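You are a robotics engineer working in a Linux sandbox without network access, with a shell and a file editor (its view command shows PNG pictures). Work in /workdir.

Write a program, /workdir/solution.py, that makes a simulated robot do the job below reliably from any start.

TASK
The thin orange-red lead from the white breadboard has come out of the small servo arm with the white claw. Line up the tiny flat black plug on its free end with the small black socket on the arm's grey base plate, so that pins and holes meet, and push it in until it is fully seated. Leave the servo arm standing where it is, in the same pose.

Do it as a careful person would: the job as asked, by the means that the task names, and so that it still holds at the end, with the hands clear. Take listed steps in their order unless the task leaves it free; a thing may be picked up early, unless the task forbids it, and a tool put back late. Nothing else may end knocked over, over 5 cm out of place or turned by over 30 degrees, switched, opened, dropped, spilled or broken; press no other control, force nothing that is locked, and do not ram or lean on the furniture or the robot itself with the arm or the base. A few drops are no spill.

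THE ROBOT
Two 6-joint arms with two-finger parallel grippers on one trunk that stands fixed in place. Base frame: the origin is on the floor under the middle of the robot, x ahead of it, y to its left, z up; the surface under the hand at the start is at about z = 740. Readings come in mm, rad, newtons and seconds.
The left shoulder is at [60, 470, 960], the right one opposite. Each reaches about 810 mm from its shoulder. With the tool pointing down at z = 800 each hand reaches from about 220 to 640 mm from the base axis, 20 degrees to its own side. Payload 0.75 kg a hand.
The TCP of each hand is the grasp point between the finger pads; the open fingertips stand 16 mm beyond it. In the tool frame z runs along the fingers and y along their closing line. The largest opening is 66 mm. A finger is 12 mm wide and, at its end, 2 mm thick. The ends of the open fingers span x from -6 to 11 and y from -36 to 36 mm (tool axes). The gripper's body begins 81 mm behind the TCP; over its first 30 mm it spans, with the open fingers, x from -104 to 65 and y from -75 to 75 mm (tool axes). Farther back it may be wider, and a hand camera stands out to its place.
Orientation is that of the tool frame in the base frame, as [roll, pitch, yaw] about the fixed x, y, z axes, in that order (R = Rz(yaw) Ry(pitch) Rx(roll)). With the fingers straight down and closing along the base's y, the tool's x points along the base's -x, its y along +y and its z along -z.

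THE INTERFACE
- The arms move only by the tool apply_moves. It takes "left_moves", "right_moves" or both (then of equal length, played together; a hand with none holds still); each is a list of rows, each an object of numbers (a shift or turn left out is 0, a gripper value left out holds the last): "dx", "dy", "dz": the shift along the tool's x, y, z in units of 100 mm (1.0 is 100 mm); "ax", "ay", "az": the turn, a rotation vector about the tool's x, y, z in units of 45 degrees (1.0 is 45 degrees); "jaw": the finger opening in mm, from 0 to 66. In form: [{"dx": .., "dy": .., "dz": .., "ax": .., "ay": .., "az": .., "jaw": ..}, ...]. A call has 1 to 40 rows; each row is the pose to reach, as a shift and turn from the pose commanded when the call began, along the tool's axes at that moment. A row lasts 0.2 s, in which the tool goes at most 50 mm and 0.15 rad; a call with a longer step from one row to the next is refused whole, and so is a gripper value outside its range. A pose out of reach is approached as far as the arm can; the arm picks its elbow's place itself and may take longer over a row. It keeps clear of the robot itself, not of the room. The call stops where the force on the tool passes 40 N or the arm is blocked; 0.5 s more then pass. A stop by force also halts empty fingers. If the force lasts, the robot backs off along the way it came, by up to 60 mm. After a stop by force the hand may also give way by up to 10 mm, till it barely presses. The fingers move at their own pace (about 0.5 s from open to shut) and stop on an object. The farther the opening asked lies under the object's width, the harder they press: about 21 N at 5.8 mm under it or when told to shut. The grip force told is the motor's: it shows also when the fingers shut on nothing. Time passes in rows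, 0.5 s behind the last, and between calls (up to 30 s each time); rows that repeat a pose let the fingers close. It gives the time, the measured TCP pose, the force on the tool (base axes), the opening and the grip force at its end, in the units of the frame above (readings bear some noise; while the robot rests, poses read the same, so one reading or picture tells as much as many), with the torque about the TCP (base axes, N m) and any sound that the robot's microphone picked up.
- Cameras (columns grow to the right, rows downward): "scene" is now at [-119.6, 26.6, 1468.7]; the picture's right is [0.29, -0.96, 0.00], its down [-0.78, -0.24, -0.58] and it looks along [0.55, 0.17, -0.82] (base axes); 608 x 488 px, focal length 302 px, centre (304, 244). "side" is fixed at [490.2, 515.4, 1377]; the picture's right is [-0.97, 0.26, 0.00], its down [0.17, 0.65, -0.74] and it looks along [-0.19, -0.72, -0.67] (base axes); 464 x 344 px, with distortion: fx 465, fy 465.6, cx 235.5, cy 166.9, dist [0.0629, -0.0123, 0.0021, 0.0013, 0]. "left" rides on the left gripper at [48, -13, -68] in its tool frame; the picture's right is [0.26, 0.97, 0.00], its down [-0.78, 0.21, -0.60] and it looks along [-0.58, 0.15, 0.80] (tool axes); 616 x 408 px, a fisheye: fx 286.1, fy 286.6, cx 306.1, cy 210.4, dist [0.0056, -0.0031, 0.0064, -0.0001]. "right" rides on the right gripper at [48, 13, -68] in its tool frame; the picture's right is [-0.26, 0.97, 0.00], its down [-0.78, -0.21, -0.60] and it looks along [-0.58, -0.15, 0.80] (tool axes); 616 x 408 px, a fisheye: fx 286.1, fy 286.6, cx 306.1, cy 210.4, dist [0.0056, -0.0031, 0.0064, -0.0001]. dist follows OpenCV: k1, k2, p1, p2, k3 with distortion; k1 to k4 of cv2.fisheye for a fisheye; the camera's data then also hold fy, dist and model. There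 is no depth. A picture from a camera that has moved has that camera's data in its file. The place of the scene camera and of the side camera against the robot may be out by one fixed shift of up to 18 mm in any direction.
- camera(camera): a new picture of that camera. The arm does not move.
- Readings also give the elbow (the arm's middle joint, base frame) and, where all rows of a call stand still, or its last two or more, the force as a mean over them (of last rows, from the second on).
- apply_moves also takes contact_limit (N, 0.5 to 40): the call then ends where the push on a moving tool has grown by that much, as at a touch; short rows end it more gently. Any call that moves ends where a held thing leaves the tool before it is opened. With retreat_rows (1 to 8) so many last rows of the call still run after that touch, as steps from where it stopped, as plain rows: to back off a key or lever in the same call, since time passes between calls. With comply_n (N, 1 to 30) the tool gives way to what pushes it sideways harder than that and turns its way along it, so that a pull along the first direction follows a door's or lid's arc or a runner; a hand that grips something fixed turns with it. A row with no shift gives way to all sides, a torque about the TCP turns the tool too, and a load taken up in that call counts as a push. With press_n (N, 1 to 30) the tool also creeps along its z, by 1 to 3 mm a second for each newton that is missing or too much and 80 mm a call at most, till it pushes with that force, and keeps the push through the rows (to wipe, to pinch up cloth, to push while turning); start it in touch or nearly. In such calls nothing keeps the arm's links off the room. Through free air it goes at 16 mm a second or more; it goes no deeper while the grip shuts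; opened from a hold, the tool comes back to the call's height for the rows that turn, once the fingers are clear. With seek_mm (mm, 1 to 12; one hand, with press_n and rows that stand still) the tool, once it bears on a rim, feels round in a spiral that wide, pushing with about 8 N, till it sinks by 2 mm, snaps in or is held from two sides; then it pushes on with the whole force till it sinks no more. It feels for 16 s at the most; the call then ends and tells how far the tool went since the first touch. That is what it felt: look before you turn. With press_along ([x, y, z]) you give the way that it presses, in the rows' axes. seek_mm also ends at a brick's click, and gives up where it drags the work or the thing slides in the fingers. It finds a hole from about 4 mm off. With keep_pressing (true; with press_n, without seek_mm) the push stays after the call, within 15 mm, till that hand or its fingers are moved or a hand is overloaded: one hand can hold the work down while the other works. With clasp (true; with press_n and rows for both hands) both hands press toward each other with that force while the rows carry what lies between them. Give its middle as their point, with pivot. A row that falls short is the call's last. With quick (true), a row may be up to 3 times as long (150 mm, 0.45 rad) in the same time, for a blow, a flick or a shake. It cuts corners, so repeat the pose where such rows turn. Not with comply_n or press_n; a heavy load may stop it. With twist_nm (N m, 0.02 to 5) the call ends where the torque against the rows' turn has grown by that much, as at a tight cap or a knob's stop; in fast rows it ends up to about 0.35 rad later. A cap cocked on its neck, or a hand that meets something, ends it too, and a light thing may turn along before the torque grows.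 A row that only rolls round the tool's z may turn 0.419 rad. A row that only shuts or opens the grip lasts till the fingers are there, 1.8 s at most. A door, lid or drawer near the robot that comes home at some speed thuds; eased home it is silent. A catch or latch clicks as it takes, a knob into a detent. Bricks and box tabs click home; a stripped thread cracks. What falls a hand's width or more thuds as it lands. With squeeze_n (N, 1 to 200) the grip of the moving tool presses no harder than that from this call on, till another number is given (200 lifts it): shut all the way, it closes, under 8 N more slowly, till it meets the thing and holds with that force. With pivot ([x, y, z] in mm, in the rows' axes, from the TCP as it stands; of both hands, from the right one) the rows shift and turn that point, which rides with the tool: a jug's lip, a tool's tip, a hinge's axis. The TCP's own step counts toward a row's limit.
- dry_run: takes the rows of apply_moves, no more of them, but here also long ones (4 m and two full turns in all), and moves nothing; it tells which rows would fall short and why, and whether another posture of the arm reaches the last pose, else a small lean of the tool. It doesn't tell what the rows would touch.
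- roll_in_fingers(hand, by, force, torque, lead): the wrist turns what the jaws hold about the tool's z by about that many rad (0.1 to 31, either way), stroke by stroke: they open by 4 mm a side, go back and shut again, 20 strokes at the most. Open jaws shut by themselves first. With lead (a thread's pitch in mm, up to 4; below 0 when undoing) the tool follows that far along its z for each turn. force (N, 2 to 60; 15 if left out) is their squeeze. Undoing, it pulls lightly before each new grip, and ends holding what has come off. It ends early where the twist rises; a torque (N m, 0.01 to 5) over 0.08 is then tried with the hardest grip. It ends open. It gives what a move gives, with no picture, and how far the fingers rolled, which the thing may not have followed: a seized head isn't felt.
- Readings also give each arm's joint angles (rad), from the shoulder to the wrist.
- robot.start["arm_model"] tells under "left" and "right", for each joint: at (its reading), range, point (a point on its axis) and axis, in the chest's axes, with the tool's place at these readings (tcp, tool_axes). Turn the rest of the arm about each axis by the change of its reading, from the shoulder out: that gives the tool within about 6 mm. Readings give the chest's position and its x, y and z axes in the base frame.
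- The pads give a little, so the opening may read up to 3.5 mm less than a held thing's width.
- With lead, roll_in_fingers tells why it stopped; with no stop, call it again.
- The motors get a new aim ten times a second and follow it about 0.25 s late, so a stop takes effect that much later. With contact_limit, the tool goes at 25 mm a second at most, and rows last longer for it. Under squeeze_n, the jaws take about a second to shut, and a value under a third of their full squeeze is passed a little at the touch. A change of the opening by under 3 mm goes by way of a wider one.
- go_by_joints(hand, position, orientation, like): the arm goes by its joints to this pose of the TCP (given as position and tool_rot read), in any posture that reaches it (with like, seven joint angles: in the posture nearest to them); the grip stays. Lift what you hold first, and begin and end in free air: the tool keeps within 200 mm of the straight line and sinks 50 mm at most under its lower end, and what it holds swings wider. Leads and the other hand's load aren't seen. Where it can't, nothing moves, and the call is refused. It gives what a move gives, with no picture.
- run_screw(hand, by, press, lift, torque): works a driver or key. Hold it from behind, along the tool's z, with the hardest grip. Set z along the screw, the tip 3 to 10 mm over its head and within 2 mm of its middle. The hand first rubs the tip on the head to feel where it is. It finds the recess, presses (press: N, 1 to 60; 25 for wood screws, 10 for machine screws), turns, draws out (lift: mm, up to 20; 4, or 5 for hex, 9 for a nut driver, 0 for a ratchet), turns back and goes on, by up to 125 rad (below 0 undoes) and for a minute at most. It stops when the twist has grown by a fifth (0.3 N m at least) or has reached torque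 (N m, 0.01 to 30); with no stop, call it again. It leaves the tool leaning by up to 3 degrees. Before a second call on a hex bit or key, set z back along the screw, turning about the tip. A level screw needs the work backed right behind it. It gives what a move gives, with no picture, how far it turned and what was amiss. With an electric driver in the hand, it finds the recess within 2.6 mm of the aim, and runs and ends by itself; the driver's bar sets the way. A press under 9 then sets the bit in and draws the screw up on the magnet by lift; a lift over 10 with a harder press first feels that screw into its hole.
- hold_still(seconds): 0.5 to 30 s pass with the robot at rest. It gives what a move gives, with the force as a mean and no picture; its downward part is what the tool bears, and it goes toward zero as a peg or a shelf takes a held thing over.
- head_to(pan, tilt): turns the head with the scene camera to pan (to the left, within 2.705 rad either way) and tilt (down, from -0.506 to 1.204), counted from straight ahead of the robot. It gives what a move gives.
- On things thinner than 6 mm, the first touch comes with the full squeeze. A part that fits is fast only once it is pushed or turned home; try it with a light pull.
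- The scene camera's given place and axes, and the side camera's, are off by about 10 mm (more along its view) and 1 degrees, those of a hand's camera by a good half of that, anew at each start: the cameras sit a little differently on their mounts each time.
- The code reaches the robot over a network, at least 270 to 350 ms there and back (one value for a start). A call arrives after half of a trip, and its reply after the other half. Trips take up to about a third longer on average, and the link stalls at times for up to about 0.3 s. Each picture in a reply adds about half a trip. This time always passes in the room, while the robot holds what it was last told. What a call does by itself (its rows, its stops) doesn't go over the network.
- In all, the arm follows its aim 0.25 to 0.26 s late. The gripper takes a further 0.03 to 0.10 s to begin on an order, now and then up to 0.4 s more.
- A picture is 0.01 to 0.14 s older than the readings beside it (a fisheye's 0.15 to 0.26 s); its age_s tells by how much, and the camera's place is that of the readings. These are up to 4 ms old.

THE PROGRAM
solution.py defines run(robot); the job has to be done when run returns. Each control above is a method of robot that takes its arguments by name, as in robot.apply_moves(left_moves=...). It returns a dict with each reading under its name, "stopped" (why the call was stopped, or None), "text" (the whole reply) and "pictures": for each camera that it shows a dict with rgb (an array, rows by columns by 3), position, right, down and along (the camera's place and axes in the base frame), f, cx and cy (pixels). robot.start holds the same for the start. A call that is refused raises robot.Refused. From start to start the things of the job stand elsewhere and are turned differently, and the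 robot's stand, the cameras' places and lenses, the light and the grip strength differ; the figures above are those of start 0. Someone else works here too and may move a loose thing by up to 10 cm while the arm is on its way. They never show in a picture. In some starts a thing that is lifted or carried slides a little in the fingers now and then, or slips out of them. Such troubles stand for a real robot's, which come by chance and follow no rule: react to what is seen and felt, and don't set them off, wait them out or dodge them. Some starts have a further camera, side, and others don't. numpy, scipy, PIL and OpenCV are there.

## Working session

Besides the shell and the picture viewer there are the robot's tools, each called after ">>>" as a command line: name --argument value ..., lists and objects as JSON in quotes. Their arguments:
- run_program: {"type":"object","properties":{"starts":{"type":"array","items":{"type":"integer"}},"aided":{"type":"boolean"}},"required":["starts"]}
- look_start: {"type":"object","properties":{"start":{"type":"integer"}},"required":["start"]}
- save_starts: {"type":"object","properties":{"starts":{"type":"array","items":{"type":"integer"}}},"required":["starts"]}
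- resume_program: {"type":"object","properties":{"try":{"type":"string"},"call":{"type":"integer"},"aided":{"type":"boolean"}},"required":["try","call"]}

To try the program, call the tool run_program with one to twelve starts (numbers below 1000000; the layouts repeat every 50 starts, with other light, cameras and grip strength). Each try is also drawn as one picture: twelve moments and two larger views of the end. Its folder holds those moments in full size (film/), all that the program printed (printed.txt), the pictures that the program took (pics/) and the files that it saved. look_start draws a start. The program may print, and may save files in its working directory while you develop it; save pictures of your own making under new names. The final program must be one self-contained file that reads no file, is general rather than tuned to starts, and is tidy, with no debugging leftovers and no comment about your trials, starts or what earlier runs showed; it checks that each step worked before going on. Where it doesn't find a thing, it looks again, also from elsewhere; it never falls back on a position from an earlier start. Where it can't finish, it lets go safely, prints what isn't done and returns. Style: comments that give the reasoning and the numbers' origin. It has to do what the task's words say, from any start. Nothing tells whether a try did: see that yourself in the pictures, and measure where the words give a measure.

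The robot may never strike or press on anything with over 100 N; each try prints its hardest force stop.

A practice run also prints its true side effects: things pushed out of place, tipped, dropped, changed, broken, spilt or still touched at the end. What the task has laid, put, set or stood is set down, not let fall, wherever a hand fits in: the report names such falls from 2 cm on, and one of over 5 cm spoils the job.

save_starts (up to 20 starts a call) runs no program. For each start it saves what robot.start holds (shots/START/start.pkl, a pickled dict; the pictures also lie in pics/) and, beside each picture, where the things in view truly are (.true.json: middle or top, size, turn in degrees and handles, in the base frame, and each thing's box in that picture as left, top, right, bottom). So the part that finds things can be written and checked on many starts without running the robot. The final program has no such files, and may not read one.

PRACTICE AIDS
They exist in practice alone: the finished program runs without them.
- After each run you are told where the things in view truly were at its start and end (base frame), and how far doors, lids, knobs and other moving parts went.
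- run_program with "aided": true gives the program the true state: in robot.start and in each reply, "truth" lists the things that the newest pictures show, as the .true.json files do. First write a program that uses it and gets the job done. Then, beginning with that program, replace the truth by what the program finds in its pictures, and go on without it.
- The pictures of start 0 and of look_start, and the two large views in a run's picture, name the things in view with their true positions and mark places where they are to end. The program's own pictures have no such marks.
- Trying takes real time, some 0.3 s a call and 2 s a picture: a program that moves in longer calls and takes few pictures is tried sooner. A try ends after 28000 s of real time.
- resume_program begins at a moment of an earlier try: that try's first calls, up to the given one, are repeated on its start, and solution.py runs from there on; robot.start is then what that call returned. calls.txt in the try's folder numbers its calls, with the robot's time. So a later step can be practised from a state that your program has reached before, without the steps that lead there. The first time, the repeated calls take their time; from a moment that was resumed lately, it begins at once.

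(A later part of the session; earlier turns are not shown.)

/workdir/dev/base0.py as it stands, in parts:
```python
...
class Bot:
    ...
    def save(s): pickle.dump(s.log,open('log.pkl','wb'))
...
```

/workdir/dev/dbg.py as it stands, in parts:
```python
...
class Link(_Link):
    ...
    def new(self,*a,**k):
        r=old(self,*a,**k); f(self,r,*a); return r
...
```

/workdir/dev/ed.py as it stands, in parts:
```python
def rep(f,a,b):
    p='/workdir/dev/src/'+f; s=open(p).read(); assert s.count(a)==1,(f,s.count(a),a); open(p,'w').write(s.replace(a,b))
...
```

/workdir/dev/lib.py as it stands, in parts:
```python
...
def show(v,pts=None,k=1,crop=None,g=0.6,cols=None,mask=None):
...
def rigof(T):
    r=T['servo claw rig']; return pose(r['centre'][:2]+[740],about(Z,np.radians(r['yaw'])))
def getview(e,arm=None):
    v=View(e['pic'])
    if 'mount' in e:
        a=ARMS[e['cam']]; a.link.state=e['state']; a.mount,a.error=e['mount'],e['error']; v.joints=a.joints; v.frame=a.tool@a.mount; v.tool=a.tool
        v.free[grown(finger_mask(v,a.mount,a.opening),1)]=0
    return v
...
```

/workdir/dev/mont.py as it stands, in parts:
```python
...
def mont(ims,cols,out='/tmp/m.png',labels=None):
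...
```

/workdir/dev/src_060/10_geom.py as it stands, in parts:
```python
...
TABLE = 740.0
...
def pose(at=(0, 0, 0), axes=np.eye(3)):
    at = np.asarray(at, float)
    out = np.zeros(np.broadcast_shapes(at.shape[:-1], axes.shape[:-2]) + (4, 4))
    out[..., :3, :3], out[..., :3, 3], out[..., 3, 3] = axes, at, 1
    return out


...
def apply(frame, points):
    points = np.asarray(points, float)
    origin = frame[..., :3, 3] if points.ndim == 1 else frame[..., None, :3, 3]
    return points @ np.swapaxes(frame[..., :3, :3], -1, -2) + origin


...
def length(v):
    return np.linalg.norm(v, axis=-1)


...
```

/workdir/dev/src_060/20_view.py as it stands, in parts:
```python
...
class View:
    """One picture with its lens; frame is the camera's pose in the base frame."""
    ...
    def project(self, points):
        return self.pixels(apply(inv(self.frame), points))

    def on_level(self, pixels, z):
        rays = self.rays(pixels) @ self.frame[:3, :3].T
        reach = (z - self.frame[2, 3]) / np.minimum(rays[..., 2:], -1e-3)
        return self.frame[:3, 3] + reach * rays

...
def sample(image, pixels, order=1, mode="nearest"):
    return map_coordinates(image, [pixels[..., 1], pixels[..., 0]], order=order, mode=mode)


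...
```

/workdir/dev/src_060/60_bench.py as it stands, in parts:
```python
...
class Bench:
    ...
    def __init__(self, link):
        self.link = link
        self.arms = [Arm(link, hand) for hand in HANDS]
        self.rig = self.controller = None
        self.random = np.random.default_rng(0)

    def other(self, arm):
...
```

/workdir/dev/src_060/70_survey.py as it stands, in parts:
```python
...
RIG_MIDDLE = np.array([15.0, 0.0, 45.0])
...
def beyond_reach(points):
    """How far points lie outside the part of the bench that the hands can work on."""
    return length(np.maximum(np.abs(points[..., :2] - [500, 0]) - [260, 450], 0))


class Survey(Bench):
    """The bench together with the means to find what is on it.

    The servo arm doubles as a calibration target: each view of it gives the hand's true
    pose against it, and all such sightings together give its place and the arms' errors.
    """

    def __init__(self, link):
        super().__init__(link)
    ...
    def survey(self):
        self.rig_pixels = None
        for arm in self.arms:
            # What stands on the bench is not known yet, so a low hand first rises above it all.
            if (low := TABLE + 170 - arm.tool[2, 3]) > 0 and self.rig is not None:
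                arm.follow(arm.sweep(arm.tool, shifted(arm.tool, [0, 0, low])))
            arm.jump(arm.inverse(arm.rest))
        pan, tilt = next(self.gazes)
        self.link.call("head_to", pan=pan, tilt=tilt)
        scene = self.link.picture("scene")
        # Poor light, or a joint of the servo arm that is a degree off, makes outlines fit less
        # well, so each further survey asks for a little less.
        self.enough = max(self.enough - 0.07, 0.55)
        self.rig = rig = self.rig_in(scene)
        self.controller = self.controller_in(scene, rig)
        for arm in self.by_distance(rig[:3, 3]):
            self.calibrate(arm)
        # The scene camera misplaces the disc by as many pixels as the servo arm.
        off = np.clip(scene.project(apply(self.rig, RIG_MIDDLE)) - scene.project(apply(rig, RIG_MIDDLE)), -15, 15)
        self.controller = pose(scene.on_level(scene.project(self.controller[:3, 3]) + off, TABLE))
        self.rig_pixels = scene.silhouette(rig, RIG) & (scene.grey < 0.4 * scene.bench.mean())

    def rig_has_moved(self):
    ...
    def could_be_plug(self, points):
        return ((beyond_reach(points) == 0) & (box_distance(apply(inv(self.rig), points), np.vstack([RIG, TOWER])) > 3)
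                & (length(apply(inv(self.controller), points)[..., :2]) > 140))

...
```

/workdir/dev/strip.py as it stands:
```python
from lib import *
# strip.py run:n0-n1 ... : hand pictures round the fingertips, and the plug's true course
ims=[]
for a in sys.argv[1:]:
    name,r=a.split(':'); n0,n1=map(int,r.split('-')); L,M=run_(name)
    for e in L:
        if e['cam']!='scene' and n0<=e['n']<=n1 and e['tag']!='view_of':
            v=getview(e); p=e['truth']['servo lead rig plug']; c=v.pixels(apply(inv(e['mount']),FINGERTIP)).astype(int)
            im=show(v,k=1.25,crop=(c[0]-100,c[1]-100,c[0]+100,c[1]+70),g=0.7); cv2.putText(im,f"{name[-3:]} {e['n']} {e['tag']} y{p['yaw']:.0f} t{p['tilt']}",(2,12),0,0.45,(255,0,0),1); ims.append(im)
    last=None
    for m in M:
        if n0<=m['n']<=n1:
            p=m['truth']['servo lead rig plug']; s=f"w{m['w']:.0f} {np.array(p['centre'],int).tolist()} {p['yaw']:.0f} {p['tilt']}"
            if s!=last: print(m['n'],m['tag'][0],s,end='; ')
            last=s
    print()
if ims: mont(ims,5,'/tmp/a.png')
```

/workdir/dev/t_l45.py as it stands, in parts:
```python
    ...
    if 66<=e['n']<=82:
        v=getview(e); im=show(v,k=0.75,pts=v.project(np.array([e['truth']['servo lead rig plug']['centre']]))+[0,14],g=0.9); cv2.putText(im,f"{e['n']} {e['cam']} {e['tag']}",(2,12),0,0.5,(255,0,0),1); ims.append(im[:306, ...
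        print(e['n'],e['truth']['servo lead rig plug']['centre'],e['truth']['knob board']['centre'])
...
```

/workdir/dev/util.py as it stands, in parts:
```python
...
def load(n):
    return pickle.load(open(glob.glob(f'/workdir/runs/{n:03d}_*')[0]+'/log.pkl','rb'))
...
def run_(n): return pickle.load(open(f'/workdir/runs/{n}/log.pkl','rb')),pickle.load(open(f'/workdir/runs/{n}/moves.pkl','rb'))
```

View /tmp/a.png

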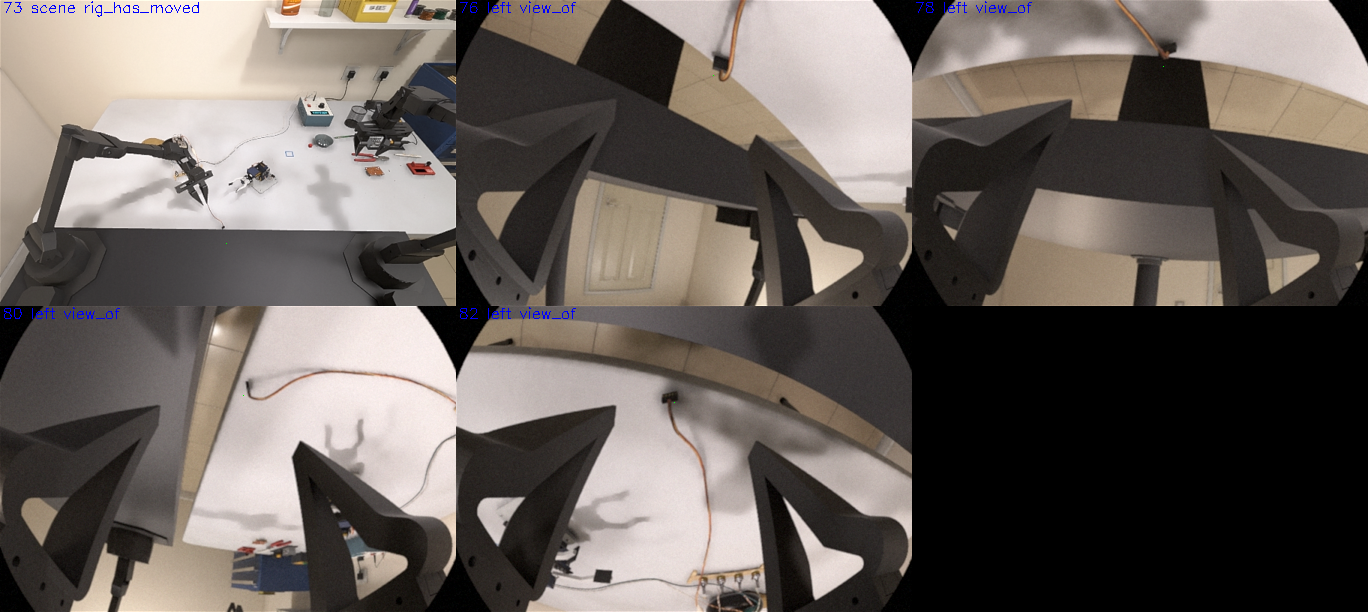

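```bash
cd /workdir/dev; python3 strip.py 061_start442:78-94 061_start442:426-442 061_start442:526-542; cat > t_sc.py <<'E'
from lib import *
# t_sc.py run n...: inspection views
L,M=run_(sys.argv[1]); ims=[]
for n in map(int,sys.argv[2:]):
    e=[e for e in L if e['n']<=n and e['tag']=='view_of'][-1]
    v=getview(e); im=show(v,k=0.75,g=0.9); cv2.putText(im,f"{e['n']} {e['cam']}",(2,12),0,0.5,(255,0,0),1); ims.append(im[:306,:456])
mont(ims,3,'/tmp/b.png')
E
python3 t_sc.py 061_start442 39 77 117 156 193 231; python3 -c "
from PIL import Image
a,b=Image.open('/tmp/a.png'),Image.open('/tmp/b.png'); W=Image.new('RGB',(max(a.width,b.width),a.height+b.height)); W.paste(a,(0,0)); W.paste(b,(0,a.height)); W.save('/tmp/a.png')"
```

```text
78 f w66 [377, 127, 747] 37 9; 79 f w40 [377, 127, 747] 37 9; 85 c w40 [380, 129, 747] 39 10; 87 c w40 [392, 139, 747] 34 25; 88 c w40 [392, 139, 746] 39 32; 89 c w40 [399, 143, 746] 31 41; 90 c w40 [406, 144, 745] 27 52; 91 c w40 [406, 144, 746] 32 55; 92 c w40 [408, 143, 746] 31 56; 93 g w0 [406, 151, 746] 14 55; 94 f w0 [410, 149, 746] 4 14; 
426 f w66 [272, 148, 742] -103 86; 427 f w20 [272, 148, 742] -103 86; 433 c w20 [272, 150, 742] -17 90; 435 c w20 [269, 148, 742] -16 90; 436 c w20 [267, 147, 742] -97 88; 437 c w20 [267, 147, 742] -101 87; 438 c w20 [268, 147, 742] -100 86; 439 c w20 [268, 147, 742] -100 85; 441 g w0 [266, 149, 742] -164 90; 442 f w0 [266, 146, 742] -100 84; 
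526 f w66 [262, 153, 743] -98 71; 527 f w22 [262, 153, 743] -98 71; 536 c w22 [262, 153, 744] -98 70; 541 g w0 [258, 163, 743] -120 80; 542 f w0 [255, 149, 753] -86 67; 
```

View /tmp/a.png

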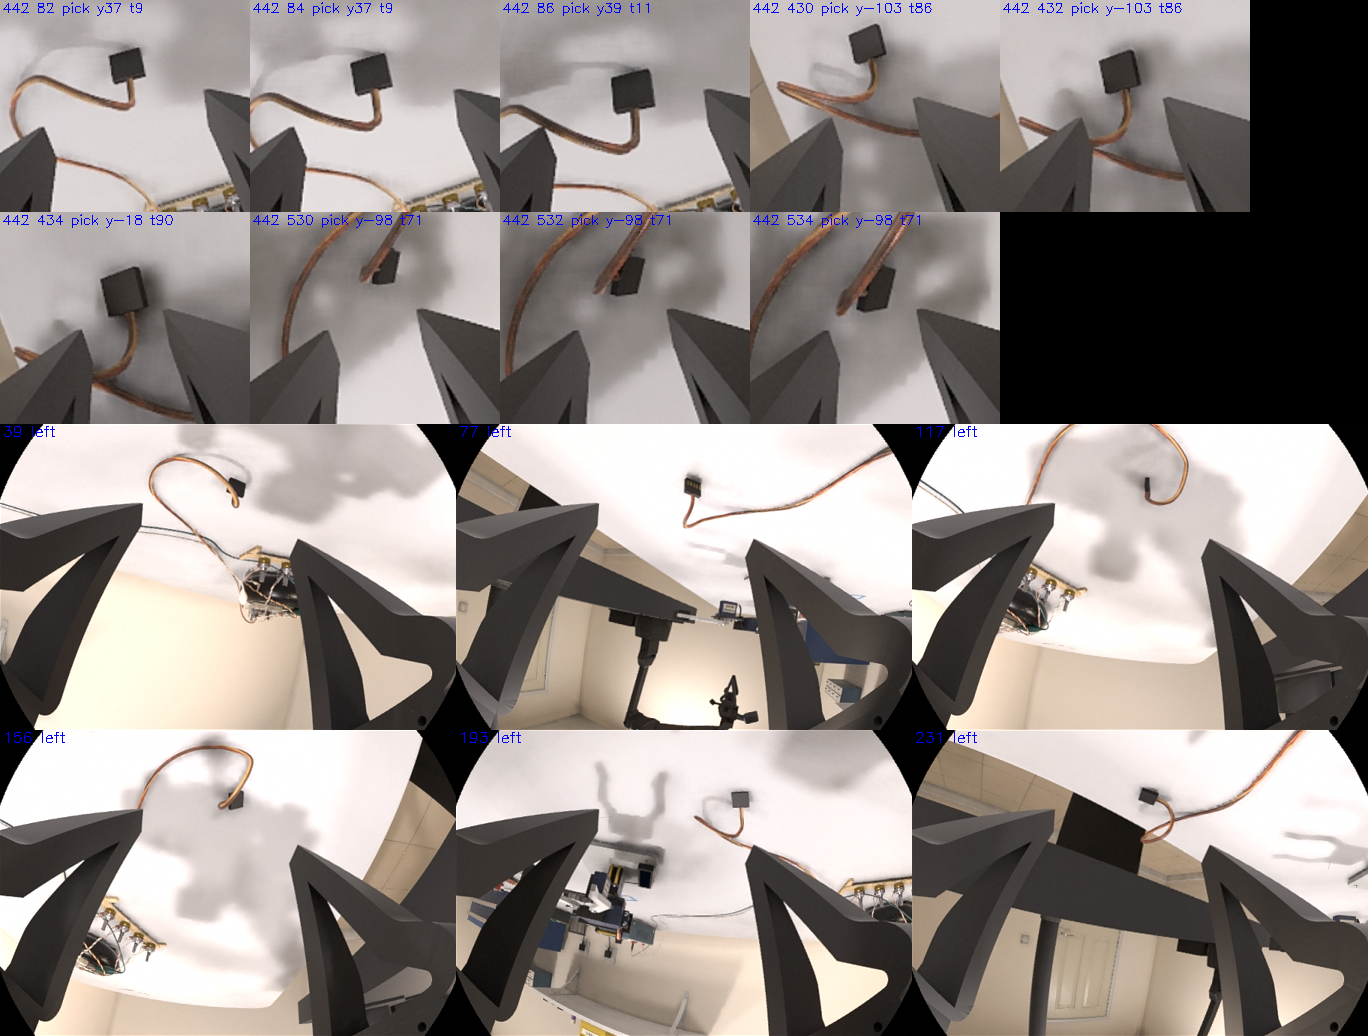

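```bash
cd /workdir/dev; cat ed.py; cat > t_dr2.py <<'E'
from lib import *
import os,re
# every logged drag: extension of the lead before/after, and outcome
for d in sorted(glob.glob('/workdir/runs/0[456]*_start*')):
    n=os.path.basename(d)
    if int(n[:3])<46 or not os.path.exists(d+'/moves.pkl'): continue
    t=open(d+'/printed.txt').read()
    if 'dragged' not in t or 'stored' not in t: continue
    M=pickle.load(open(d+'/moves.pkl','rb')); disc=np.array(M[-1]['truth']['weight disc']['centre'][:2]); o=[]
    for l in t.split('\n'):
        m=re.match(r'\[(\d+)\] \[\s*(\S+)\s+(\S+)\s+\S+\s*\] yaw (\S+) tilt (\S+) \d+ grip (\S+) ?(\w)?\w* ?(w\d+)?',l)
        if m: p=np.array([float(m[2]),float(m[3])]); o.append(f"({p[0]:.0f},{p[1]:.0f} r{length(p-disc):.0f} y{m[4]} t{m[5]} {m[6]}{m[7] or ''})")
        elif l.startswith('dragged'): o.append('D'+l.split()[1]+l.split()[2][0]+'/'+l.split()[-1][:-2])
        elif '@' in l and 'close views' not in l: o.append('X')
    print(n[:3],n[9:],'OK' if 'Not done' not in t else 'FAIL',' '.join(o)[:330])
E
python3 t_dr2.py
```

```text
def rep(f,a,b):
    p='/workdir/dev/src/'+f; s=open(p).read(); assert s.count(a)==1,(f,s.count(a),a); open(p,'w').write(s.replace(a,b))
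def between(f,a,z,b):
    p='/workdir/dev/src/'+f; s=open(p).read(); assert s.count(a)==1,(f,s.count(a),a); i=s.index(a); j=s.index(z,i) if z else len(s); open(p,'w').write(s[:i]+b+s[j:])
046 107 FAIL (496,176 r242 y-157 t1 none) D7.04l/0 (311,123 r416 y-157 t29 5.5r) X D9.46l/-25 (387,21 r432 y-92 t83 none) X (393,25 r425 y-83 t87 none) X (396,34 r416 y-67 t88 none) X (396,28 r420 y-72 t89 none) X (396,26 r423 y-75 t87 none) X
046 157 OK (496,177 r240 y-158 t1 none) D7.52l/0 (310,126 r413 y-155 t26 4.7r)
046 212 OK (410,100 r284 y-95 t1 12.2l) D5.65l/-50 (290,137 r355 y-98 t0 7.4r) D5.87l/-50 (274,78 r400 y-99 t12 7.3r)
048 107 OK (497,178 r239 y-157 t0 none) D7.54l/0 (302,133 r417 y-160 t23 4.4r)
048 200 OK (518,95 r255 y10 t0 7.7l) D5.48l/0 (414,254 r243 y24 t4 3.0l)
048 203 OK (417,-71 r407 y41 t4 5.9r) D5.36l/0 (320,15 r412 y-3 t8 2.6r)
048 205 OK (380,72 r326 y31 t3 none) D5.88l/50 (526,-6 r327 y81 t25 3.1r)
049 20 OK (358,182 r302 y-105 t1 1.3l) X D3.02l/0 (348,163 r321 y-84 t14 3.2l)
049 24 OK (458,172 r237 y37 t1 none) D5.37l/50 (446,13 r381 y129 t2 1.3r) X (448,14 r381 y109 t15 2.2r)
050 24 FAIL (459,172 r236 y36 t1 none) D5.47l/50 (419,-14 r418 y87 t19 none) X (424,48 r361 y91 t69 7.3r) D4.05l/-0 (496,55 r325 y62 t67 4.9r) X (500,60 r319 y51 t57 5.5r) X (500,60 r319 y50 t57 6.3r) X (500,60 r319 y50 t59 7.6r) D4.55l/25 (433,40 r363 y83 t70 8.9r) D4.39l/25
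050 28 OK (448,115 r249 y-91 t3 none) D11.46l/25 (542,-19 r337 y-30 t3 5.8r)
051 24 OK (458,172 r237 y36 t1 none) D5.38l/50 (421,30 r378 y124 t3 0.7r)
051 262 OK (409,100 r285 y-96 t1 14.4l) D5.97l/-50 (278,119 r374 y-108 t3 4.4r)
051 74 OK (460,172 r236 y37 t1 none) D5.59l/50 (421,32 r376 y123 t4 0.8r)
051 78 OK (450,115 r248 y-89 t1 none) D11.09l/25 (546,-18 r335 y-31 t1 6.0r)
053 301 OK (394,65 r356 y-50 t2 3.5l) X (370,70 r371 y-45 t18 4.0r) D2.79l/0 (350,128 r351 y-60 t7 5.1l) D2.92l/-0 (328,115 r378 y-62 t13 4.9l) X (332,97 r384 y-50 t26 6.5l) D2.95l/-0 (341,202 r328 y-59 t26 6.2l) D3.06l/-25 (347,161 r338 y-85 t26 6.9l)
053 319 OK (455,116 r276 y85 t0 4.8r) D3.47l/25 (383,93 r345 y113 t2 0.4r)
061 403 OK (416,-70 r406 y40 t2 5.9r) D5.55r/0 (306,42 r407 y5 t1 2.6r)
061 412 OK (410,100 r284 y-97 t2 14.3l) D5.65l/-50 (264,119 r386 y-125 t4 2.9r)
061 442 FAIL (506,115 r286 y17 t4 none) D8.4l/50 (380,125 r359 y37 t8 6.8r) X (414,146 r319 y3 t5 13.8r) D7.58l/50 (362,74 r408 y-1 t48 none) D5.86l/25 (365,56 r418 y-0 t64 none) D10.59l/-50 (266,100 r465 y-60 t81 none) D12.56l/-0 (241,142 r464 y-52 t88 none) D16.61l/-50 (277,197 r407 y-103 t87 25.0r) D14.78l/-25 (315,164 r389 y-124 t89 none
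061 445 FAIL (339,-62 r449 y-164 t4 none) D5.11l/-25 X X X X X X X
061 449 OK (561,9 r289 y-16 t4 11.4l) D5.09l/0 (448,70 r317 y-35 t4 3.6r)
```

```bash
cd /workdir/dev; grep -n -A1 "def " old_90_job.py | grep -v '^--' | cut -c1-150 | head -50; grep -n -A1 "def " src_old/80_grips.py | grep -v '^--' | cut -c1-150; sed -n 1,210p src/50_arm.py
```

```text
9:    def __init__(self, link):
10-        super().__init__(link)
14:    def attempt(self):
15-        """One go at the job, from wherever the plug lies; tells whether it ended seated."""
34:    def stand_off(self, arm, tool, opening):
35-        self.park(self.other(arm))
39:    def close_on(self, arm, tool):
40-        for back in (12, 5, 2, 0, 0):
45:    def drag(self, drag):
46-        """Draws the lead along the bench; the plug trails and stands up again by itself."""
53:    def pick(self, grip, plug):
54-        """Takes the plug, looking at it again on the way in; gives its pose in the hand."""
72:    def sight_held(self, grip, held):
73-        """The plug's pose in the hand, seen against the bright bench."""
90:    def low_route(self, arm, goal):
91-        """A way for a hand that holds the plug or the lead: low, without stretching the lead
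95:        def bearing(points):
96-            return np.angle(((points - self.rig[:3, 3]) @ [1, 1j, 0]) / ((anchor - self.rig[:3, 3]) @ [1, 1j, 0]))
98:        def allowed(tips):
99-            return ((tips[:, 2] > ends[:, 2].min() - 2) & (tips[:, 2] < max(ends[:, 2].max() + 2, TABLE + 40))
105:    def carry(self, grip, held):
106-        """Brings the plug over the socket; gives its pose in the hand."""
123:    def above_socket(self, grip, held):
124-        """The tool pose that holds the plug over the socket, as upright as there is room for."""
132:    def sight_socket(self, arm, held):
133-        """The servo arm's pose as this hand sees it from here, which cancels the arm's errors."""
147:    def insert(self, grip, seat, held):
148-        """Lowers the plug into the socket and pushes it home; tells whether it snapped in.
176:    def let_go(self, arm):
177-        """Sets down what the hand holds, unless it is plugged in, and draws the fingers off it."""
187:    def display_lit(self, arm):
188-        view = self.view_of(arm, apply(self.rig, RIG[1].mean(axis=0)), (200, 250, 300))


# ---------------------------------------------------------------- the robot's arms

# The hand behind the fingers, as the other hand's camera shows it: the block on its back,
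# the rail, the camera and the wrist.
HAND = boxes([-104, -27, -135, -20, 27, -85], [-20, -75, -111, 20, 75, -73],
             [20, -24, -90, 62, 24, -59], [-35, -38, -230, 45, 38, -111])
WHOLE_HAND = np.vstack([HAND, boxes([-32, -38, -81, 32, 38, -30], [-18, -22, -30, 18, 22, 16])])
HAND_SKIN = np.vstack([box_skin(box, spacing) for box, spacing in zip(HAND, (18, (4, 13, 13), 15, 20))])
FINGER_SKIN = np.vstack([np.linspace(a, b, 10) for a in FINGER_BLADE[:4] for b in FINGER_BLADE[4:]] + [FINGER_ROOT])
SKIN = np.vstack([FINGER_SKIN, FINGER_SKIN * [1, -1, 1], HAND_SKIN])
SKIN_PER_OPENING = np.outer(np.repeat([0.5, -0.5, 0], [len(FINGER_SKIN)] * 2 + [len(HAND_SKIN)]), [0, 1, 0])

STIFFNESS = np.array([135.0, 135, 135, 25, 55, 10])  # N m / rad


def apart(a, b):
    """How far the hand's extremities move, on average, from one tool pose to the other."""
    marks = [FINGERTIP, [-80, 0, -100], [0, 75, -100], [0, -75, -100]]
    return length(apply(a, marks) - apply(b, marks)).mean(axis=-1)


class Link:
    """The robot, with its newest readings and whether the plug was last heard to go in."""

    def __init__(self, robot):
        self.robot, self.state, self.snapped = robot, robot.start, False

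    def call(self, name, **arguments):
        try:
            self.state = getattr(self.robot, name)(**arguments)
        except self.robot.Refused as reason:
            raise Failed(f"{name} was refused: {reason}") from reason
        for sound in re.findall(r"\b(snap|pop)\b", self.state["text"]):
            self.snapped = sound == "snap"
        return self.state

    def picture(self, camera):
        return View(self.robot.camera(camera=camera)["pictures"][camera])


class Arm:
    """One arm. Joint vectors are the motors' readings; tool poses are where the hand truly is.

    The two differ by error: an offset for each joint and a small shift of the tool.
    """

    def __init__(self, link, hand):
        self.link, self.hand = link, hand
        self.side = 1 if hand == "right" else -1
        model = link.robot.start["arm_model"][hand]
        points = np.array(model["point"])
        self.shoulder = points[1] + link.robot.start["chest position"]
        self.lengths = length(np.diff([points[1], points[3], points[5], model["tcp"]], axis=0))
        self.crank = np.arccos((points[3, 2] - points[1, 2]) / self.lengths[0]) - model["at"][1]
        self.limits = np.delete(model["range"], 2, axis=0)  # the third joint listed is fixed
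        self.rest = pose([380, self.shoulder[1], TABLE + 260], pointing_down(0))
        self.mount = nominal_mount(hand)
        self.error = np.zeros(9)
        self.bias = np.zeros(6)
        self.command = self.command_for(self.joints)

    def forward(self, q):
        q = np.moveaxis(q, -1, 0)
        yawed = about(Z, self.side * q[0])
        upper, fore = yawed @ about(Y, q[1] + self.crank), yawed @ about(Y, q[1] + q[2])
        tool = fore @ about(Z, self.side * q[3]) @ about(Y, q[4]) @ about(Z, self.side * q[5])
        return pose(self.shoulder + sum(a * link[..., 2] for a, link in zip(self.lengths, (upper, fore, tool))), tool)

    def inverse(self, tool):
        upper, fore, hand = self.lengths
        x, y, z = np.moveaxis(apply(tool, [0, 0, -hand]) - self.shoulder, -1, 0)
        bend = np.arccos(np.clip((x * x + y * y + z * z - upper ** 2 - fore ** 2) / (2 * upper * fore), -1, 1))
        yaw = np.arctan2(y, x)
        pitch = np.arctan2(np.hypot(x, y), z) - np.arctan2(fore * np.sin(bend), upper + fore * np.cos(bend))
        rest = about(Y, -pitch - bend) @ about(Z, -yaw) @ tool[..., :3, :3]
        return np.stack([self.side * yaw, pitch - self.crank, bend + self.crank,
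                         self.side * np.arctan2(rest[..., 1, 2], rest[..., 0, 2]),
                         np.arccos(np.clip(rest[..., 2, 2], -1, 1)),
                         self.side * np.arctan2(rest[..., 2, 1], -rest[..., 2, 0])], axis=-1)

    def true_pose(self, q, error=None):
        error = self.error if error is None else error
        return self.forward(q + error[:6]) @ pose(error[6:])

    def joints_for(self, tool):
        return self.inverse(tool @ pose(-self.error[6:])) - self.error[:6]

    def strain(self, q):
        """0 for an easy posture, more toward a straight elbow or wrist, inf if out of reach."""
        bend, pitch = q[..., 2] - self.crank, q[..., 4]
        within = ((q > self.limits[:, 0] + 0.06) & (q < self.limits[:, 1] - 0.06)).all(axis=-1)
        cost = (np.maximum(0.95 - bend, 0) / 0.3) ** 2 + (np.maximum(0.6 - pitch, 0) / 0.3) ** 2
        return np.where(within & (bend > 0.5) & (pitch > 0.3) & (np.abs(q[..., 3]) < 2.0), cost, np.inf)

    def sweep(self, a, b):
        """Tool poses from a to b: the fingertips go straight while each joint turns about evenly."""
        start, end = self.joints_for(np.array([a, b]))
        count = int(max(apart(a, b) / 10, np.abs(end - start).max() / 0.1)) + 2
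        tools = self.true_pose(np.linspace(start, end, count))
        return shifted(tools, np.linspace(apply(a, FINGERTIP), apply(b, FINGERTIP), count) - apply(tools, FINGERTIP))

    def can_follow(self, tools):
        """Whether the joints turn smoothly, with elbow and wrist hardly straighter than at the ends."""
        q = self.joints_for(tools)
        bends = q[:, [2, 4]] - [self.crank, 0]
        return (np.abs(np.diff(q, axis=0)).max() < 0.25 and ((q[1:] > self.limits[:, 0]) & (q[1:] < self.limits[:, 1])).all()
                and (bends > np.min([[0.6, 0.3], bends[0], bends[-1]], axis=0) - 0.04).all())

    def command_for(self, q, way=0.0):
        """The command that brings the joints to q when they move by way.

        Readings against commands show a sag and, round it, a band in which a joint sticks
        (rad). At the shoulder both grow with the reach.
        """
        reach = length(apply(self.forward(q), [0, 0, -self.lengths[2]])[:2] - self.shoulder[:2]) / 550
        sag = np.array([0, 0.029 * reach, 0.006, 0, 0, 0])
        band = np.array([0.002, 0.003 + 0.019 * reach, 0.006, 0.003, 0.004, 0.003])
        return np.clip(q - sag + self.bias + band * np.clip(way / 0.002, -1, 1), *self.limits.T)

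    def reading(self, name):
        return self.link.state[f"{self.hand}_{name}"]

    @property
    def joints(self):
        axes = Rotation.from_euler("xyz", self.reading("tool_rot")).as_matrix()
        return self.inverse(pose(self.reading("position"), axes))

    @property
    def tool(self):
        return self.true_pose(self.joints)

    @property
    def opening(self):
        return self.reading("gripper_width")

    @property
    def holding(self):
        """Whether shut fingers have something between them; the squeezed lead may not show."""
        return self.opening > 0.4

    def jump(self, q):
        """An absolute move through free air; it also makes sure what the robot was last told."""
        target = self.forward(self.command_for(q))
        self.link.call("go_by_joints", hand=self.hand, position=target[:3, 3].tolist(),
                       orientation=Rotation.from_matrix(target[:3, :3]).as_euler("xyz").tolist(),
                       like=np.insert(q, 2, 0).tolist())
        self.command = self.command_for(q)

    def play(self, commands, jaw=None, haste=1.0):
        """Runs straight in the joints from command to command, in rows well within the limits."""
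        fine = [self.command]
        for q in commands:
            way = self.forward(np.linspace(fine[-1], q, 11))
            steps = 10 * to_twist(inv(way[:-1]) @ way[1:])
            pace = haste * np.clip(min(q[2], fine[-1][2]) - self.crank, 0.5, 1) ** 2
            count = int(max(length(steps[:, :3]).max() / 35, length(steps[:, 3:]).max() / 0.11) / pace) + 1
            fine += list(np.linspace(fine[-1], q, count + 1)[1:])
        for first in range(1, len(fine), 40):
            part = np.array(fine[first:first + 40])
            steps = to_twist(inv(self.forward(self.command)) @ self.forward(part)) / np.repeat([100, np.pi / 4], 3)
            grip = {} if jaw is None else {"jaw": float(jaw)}
            rows = [dict(zip(("dx", "dy", "dz", "ax", "ay", "az"), step), **grip) for step in steps.tolist()]
            reply = self.link.call("apply_moves", **{f"{self.hand}_moves": rows})
            if reply["stopped"] or "short by" in reply["text"]:
                # Rows count from the commanded pose, and the robot has just changed that.
                self.command = self.joints
                self.jump(self.joints)
                # Near a straight elbow or wrist friction alone reads as 35 N, so there a force
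                # stop gets one slower try. Anywhere else something is in the way.
                if haste == 1 and "force" in (reply["stopped"] or "") and self.strain(self.joints) > 0.3:
                    return self.play(fine[np.argmin(length(fine[:first + 40] - self.command)):], jaw, 0.4)
                raise Failed(f"the {self.hand} hand did not get there: {reply['stopped'] or 'out of reach'}")
            self.command = part[-1]

    def follow(self, tools, jaw=None):
        """Moves through tool poses, aiming past each by the sag and the friction."""
        path = self.joints_for(tools)
        commands = [self.command_for(q, q - before) for before, q in zip([self.joints, *path], path)]
        self.play([*commands, commands[-1]], jaw)

    def pushing(self, q, push):
        """Where the joints have to aim for the fingertips to press down with push (N) at q."""
        heights = apply(self.forward(q + 1e-5 * np.eye(7, 6)), FINGERTIP)[:, 2] / 1000
        return q - push * (heights[:6] - heights[6]) / 1e-5 / STIFFNESS

    def creep(self, tool, jaw=None, push=0.0):
        """One short, exact step. What a free step misses by is learnt as bias for the next ones."""
        goal = self.joints_for(tool)
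        aim = self.pushing(goal, push)
        self.play([self.command_for(aim, aim - self.joints)], jaw)
        if not push:
            self.bias = np.clip(self.bias + 0.3 * (goal - self.joints), -0.015, 0.015)

    def ease_off(self):
        """Leaves a push that friction alone holds, so the hand neither lifts now nor jumps as it opens."""
        self.play([self.command_for(self.pushing(self.joints, 3.0))] * 3)

    def grip(self, jaw, rows=3):
        self.play([self.command] * rows, jaw)

    def look(self):
        view = self.link.picture(self.hand)
        view.joints = self.joints
        view.frame = self.tool @ self.mount
        view.free[grown(finger_mask(view, self.mount, self.opening), 1)] = 0
        return viewgrep: src_old/80_grips.py: No such file or directory
```

```bash
cd /workdir/dev; python3 strip.py 061_start442:44-70 061_start442:118-150 061_start442:157-185 046_start107:44-150 050_start24:44-120 053_start301:192-260 | cut -c1-1100
```

```text
45 c w16 [503, 117, 746] 17 3; 48 c w16 [503, 117, 746] 17 4; 51 g w2 [499, 124, 746] 39 8; 52 f w2 [494, 124, 746] 42 1; 53 f w2 [336, 62, 748] 94 8; 54 c w2 [335, 64, 746] 94 8; 55 c w2 [336, 67, 746] 92 0; 57 g w7 [337, 67, 746] 92 8; 58 c w11 [338, 69, 746] 92 5; 59 c w16 [341, 70, 746] 94 6; 60 c w16 [341, 70, 746] 92 2; 61 c w16 [341, 71, 746] 91 0; 62 c w16 [344, 68, 747] 89 10; 63 c w16 [344, 68, 747] 88 14; 64 c w16 [345, 66, 747] 88 20; 65 c w16 [346, 63, 748] 88 31; 66 c w16 [352, 53, 752] 86 48; 67 f w16 [342, 58, 782] 92 49; 69 f w16 [327, 72, 783] 100 49; 70 g w66 [377, 127, 747] 37 9; 
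119 f w16 [411, 149, 746] 3 5; 130 g w1 [412, 148, 747] 2 8; 131 f w1 [407, 150, 747] 5 14; 132 f w1 [319, 42, 747] 55 14; 133 c w1 [320, 44, 747] 55 14; 134 c w1 [320, 43, 748] 57 16; 136 g w6 [319, 41, 747] 58 11; 137 c w10 [319, 41, 747] 60 10; 138 c w15 [321, 42, 748] 63 17; 139 c w15 [321, 42, 747] 62 15; 140 c w15 [320, 42, 747] 62 12; 141 c w15 [320, 43, 747] 61 11; 142 c w15 [321, 42, 747] 62 12; 143 c w15 [321, 42, 746] 60 16; 144 c w15 [321, 41, 747] 56 22; 145 c w15 [321, 38, 747] 55 30; 146 f w15 [359, 76, 746] 8 48; 148 f w15 [359, 76, 746] 9 48; 149 g w66 [359, 76, 746] 9 48; 
158 f w16 [359, 76, 746] 9 48; 164 c w16 [358, 76, 746] 9 48; 167 c w16 [358, 76, 746] 9 47; 169 g w1 [357, 77, 746] 14 45; 170 f w1 [358, 76, 747] 14 39; 171 f w1 [338, 29, 747] 36 34; 172 c w1 [337, 29, 746] 36 34; 173 c w1 [337, 29, 746] 35 32; 175 g w6 [335, 29, 747] 41 27; 176 c w10 [334, 29, 746] 45 24; 177 c w15 [335, 30, 747] 48 25; 178 c w15 [335, 30, 746] 48 28; 179 c w15 [335, 30, 746] 47 30; 180 c w15 [335, 30, 746] 47 32; 181 c w15 [335, 31, 746] 45 35; 182 c w15 [336, 32, 746] 46 41; 183 c w15 [357, 52, 744] 12 65; 184 c w15 [362, 59, 744] 1 65; 
44 c w16 [501, 182, 746] -157 0; 54 g w0 [501, 190, 746] -178 3; 55 f w0 [500, 193, 749] -179 7; 56 f w0 [281, 99, 753] -177 5; 57 c w0 [281, 99, 748] -176 5; 58 c w0 [281, 98, 748] -176 5; 60 l w0 [281, 99, 748] -176 5; 61 g w5 [280, 91, 747] -159 6; 62 c w10 [284, 87, 746] -146 5; 63 c w15 [286, 87, 746] -141 1; 64 c w15 [286, 87, 746] -139 0; 65 c w15 [291, 87, 746] -139 5; 66 c w15 [311, 105, 747] -140 13; 67 c w15 [315, 124, 748] -163 27; 68 c w15 [315, 125, 748] -164 30; 74 g w66 [315, 125, 748] -164 30; 84 f w18 [315, 125, 748] -164 30; 98 g w2 [316, 125, 749] 159 31; 99 f w2 [313, 116, 766] 159 31; 102 f w2 [435, -61, 770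] 105 1; 104 f w2 [430, -72, 770] 105 1; 105 f w2 [436, -62, 773] 105 1; 106 c w2 [436, -61, 773] 105 1; 108 c w2 [432, -55, 771] 105 1; 109 c w2 [432, -54, 770] 105 1; 110 c w2 [432, -54, 768] 105 1; 111 c w2 [432, -54, 767] 105 1; 113 c w2 [431, -56, 763] 105 1; 114 c w2 [432, -56, 763] 105 1; 116 l w2 [432, -56, 763] 105 0; 117 g w6 [458, -28, 758] 130 38; 118 c w11 [457, -27, 758] 130 39; 119 c w16 [457, -27, 758] 130 39; 130 g w66 [457, -27, 758] 130 39;
44 f w16 [456, 176, 746] 36 0; 55 g w1 [454, 178, 747] 44 6; 56 f w1 [446, 178, 746] 51 9; 59 f w1 [418, -11, 793] -123 131; 60 c w1 [418, -13, 790] -124 131; 61 c w1 [418, -12, 789] -124 130; 63 g w7 [420, -9, 770] -90 158; 64 c w11 [420, -10, 769] -91 162; 65 c w16 [419, -13, 768] -92 167; 66 c w16 [418, -11, 769] -92 164; 67 c w16 [417, -10, 769] -93 162; 76 g w66 [417, -10, 769] -93 162; 88 f w16 [417, -10, 769] -93 162; 95 c w16 [418, -8, 770] -91 156; 96 c w15 [420, -10, 770] -96 161; 97 c w15 [421, -11, 769] -97 161; 98 c w16 [421, -11, 769] -97 162; 99 g w0 [427, -3, 771] -87 152; 100 f w0 [425, -1, 771] -88 150; 101 f w0 [420, 51, 747] 142 70; 105 g w6 [420, 51, 747] 142 70; 106 c w8 [420, 51, 747] 142 70; 107 c w14 [420, 51, 747] 142 70; 118 g w66 [420, 51, 747] 142 70; 
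193 f w16 [328, 98, 746] -50 26; 204 g w1 [327, 101, 746] -50 25; 205 f w1 [323, 105, 747] -58 16; 206 f w1 [339, 202, 746] -61 14; 207 c w1 [338, 200, 746] -60 17; 208 c w1 [338, 200, 746] -58 22; 210 g w6 [339, 202, 746] -59 25; 211 c w9 [339, 202, 746] -59 26; 212 c w14 [339, 202, 746] -59 26; 213 c w14 [339, 202, 746] -59 27; 214 c w14 [338, 202, 746] -59 27; 223 g w66 [338, 202, 746] -59 27; 229 f w16 [338, 202, 746] -59 27; 240 g w1 [338, 203, 746] -60 26; 241 f w1 [335, 208, 747] -65 19; 242 f w1 [342, 170, 746] -96 12; 243 c w1 [344, 165, 746] -94 21; 244 c w1 [344, 163, 746] -91 22; 246 g w5 [344, 161, 746] -87 22; 247 c w9 [344, 161, 746] -86 24; 248 c w15 [344, 161, 746] -86 24; 249 c w15 [344, 161, 746] -86 25; 251 c w15 [344, 161, 746] -85 25; 252 c w15 [344, 161, 746] -85 26; 259 g w66 [344, 161, 746] -85 26; 
```

```bash
cd /workdir/dev; sed -n 112,170p src/40_plug.py; python3 - <<'E'
from ed import *
# bench edge
rep('70_survey.py','''        off = np.clip(scene.project(apply(self.rig, RIG_MIDDLE)) - scene.project(apply(rig, RIG_MIDDLE)), -15, 15)
        self.controller = pose(scene.on_level(scene.project(self.controller[:3, 3]) + off, TABLE))
''','''        off = np.clip(scene.project(apply(self.rig, RIG_MIDDLE)) - scene.project(apply(rig, RIG_MIDDLE)), -15, 15)
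        self.controller = pose(scene.on_level(scene.project(self.controller[:3, 3]) + off, TABLE))
        self.front = scene.on_level(front_edge(scene, rig) + off, TABLE)[0]
''')
rep('70_survey.py','''        # The scene camera misplaces the disc by as many pixels as the servo arm.''','''        # The scene camera misplaces other things by as many pixels as the servo arm.''')
rep('70_survey.py','''class Survey(Bench):''','''def front_edge(scene, rig):
    """The pixel at which the bright bench ends, on the way from the servo arm to the robot."""
    pixels = scene.project(rig[:3, 3] - np.outer(np.arange(0, rig[0, 3], 2), [1, 0, 0]))
    bare = cv2.morphologyEx(cv2.blur(scene.grey, (3, 3)), cv2.MORPH_CLOSE, np.ones((1, 101)))
    return pixels[np.argmax(np.r_[sample(bare, pixels[:-1]) < 0.65 * scene.bench.mean(), True])]


class Survey(Bench):''')
rep('70_survey.py','''        return ((beyond_reach(points) == 0) & (box''','''        return ((beyond_reach(points) < 40) & (box''')
rep('60_bench.py','''        self.rig = self.controller = None
''','''        self.rig = self.controller = None
        self.front = None  # the x of the bench's near edge
''')
E
cat > t_edge.py <<'E'
from lib import *
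o=[]
for d in sorted(glob.glob('/workdir/runs/0[56]*_start*')):
    try: L=pickle.load(open(d+'/log.pkl','rb'))
    except Exception: continue
    e=next((e for e in L if e['tag']=='survey'),None)
    if e is None: continue
    v=View(e['pic']); R=rigof(e['truth']); o.append((L[-1]['truth']['weight disc']['centre'][0],v.on_level(front_edge(v,R),TABLE)[0]))
o=np.array(o)
for x in (598,648,698): print(x,np.sort(o[abs(o[:,0]-x)<5,1]).round())
E
python3 t_edge.py
```

```text
    return max(sides, key=lambda side: sum(gold_shown(view, side) for view in views) + trace_lead(views, side, 6)[1] / 4), share


def facing(view, plug):
    """The cosine of the angle at which the view meets the plug's gold side."""
    return unit(apply(inv(plug), view.frame[:3, 3]))[0]


def gold_shown(view, plug):
    """About 1 where the view shows the contacts in their place, below 0 where it should and does not."""
    pixels = view.project(apply(plug, np.stack(combinations([1.5], np.arange(-4, 5), [-3, -2, -1, 2, 3, 4]), axis=1)))
    red, green, blue = (sample(view.rgb[..., k], pixels) / view.bench[k] for k in range(3))
    # This is about 0.1 for the contacts, and nothing for the orange lead that may cross them.
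    band, rest = np.clip((2 * green - red - blue) / (green + 0.1), 0, 0.2).reshape(-1, 2, 3).mean(axis=(0, 2))
    return np.clip(4 * facing(view, plug) - 1, 0, 1) * (band - rest - 0.025) / 0.07


def trace_lead(views, plug, steps=45):
    """Points along the lead from the plug on, as far as all views agree on it, and their score."""
    wires = [np.minimum(1.3 * cv2.GaussianBlur(np.minimum(2 * view.orange, 1), (0, 0), 1.5), 1) for view in views]
    fan = sphere(600)
    paths, scores = apply(plug, [[[0, 0, 6 - LEAD_STEP], [0, 0, 6]]]), np.zeros(1)
    for _ in range(steps):
        straight = unit(paths[:, -1] - paths[:, -2]) @ fan.T
        old, way = np.nonzero(straight > 0.75)
        points = paths[old, -1] + LEAD_STEP * fan[way]
        pixels = [view.project(points) for view in views]
        seen = np.sum([view.sees(at) for view, at in zip(views, pixels)], axis=0)
        support = np.sum([sample(wire, at, mode="constant") for wire, at in zip(wires, pixels)], axis=0) / np.maximum(seen, 2)
        total = scores[old] + support - 2 * (1 - straight[old, way])
        best = np.argsort(-total)
        best = best[(support[best] > 0.73) & (points[best, 2] > TABLE - 3) & (points[best, 2] < TABLE + LEAD_HEIGHT + 10)]
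        # The best path into each cubic millimetre goes on, unless it has doubled back on itself.
        best = best[np.sort(np.unique(np.round(points[best]), axis=0, return_index=True)[1])[:80]]
        best = best[length(paths[old[best], :-1] - points[best, None]).min(axis=1) > 6]
        if not len(best):
            break
        paths, scores = np.concatenate([paths[old[best]], points[best, None]], axis=1), total[best]
    return paths[0, 1:], scores[0]


def lead_through(views, point, reach=45):
    """The lead that passes through a point, from one end of what the views show to the other."""
    def onward(start, way, steps):
        axes = pointing_down(bearing(way), np.arccos(-unit(way)[2]))
        return trace_lead(views, pose(start, axes) @ pose([0, 0, -6]), steps)

    half, _ = max((onward(point, way, 6) for way in sphere(14)), key=lambda trace: trace[1])
    if len(half) < 3:
        return half
    return np.vstack([onward(point, point - half[2], reach)[0][:0:-1], onward(point, half[2] - point, reach)[0]])


def is_lead_end(views, plug, lead):
    """Whether the lead ends at this plug; a dark wire that crosses under it looks like one seen edge on."""
    if len(lead) < 9 or max(abs(facing(view, plug)) for view in views) < 0.38:
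        return False
    return length(lead_through(views, lead[5], 15)[:, None] - lead).min(axis=1).max() < 32
598 [195. 198. 198. 210. 211. 213. 215. 227. 235. 239. 240. 251. 252. 252. 252.]
648 [192. 195. 197. 198. 198. 209. 209. 210. 215. 218. 218. 223. 224. 225. 229. 229. 231. 232. 239. 242. 243. 247. 251.]
698 [253. 269. 277. 292. 292.]
```

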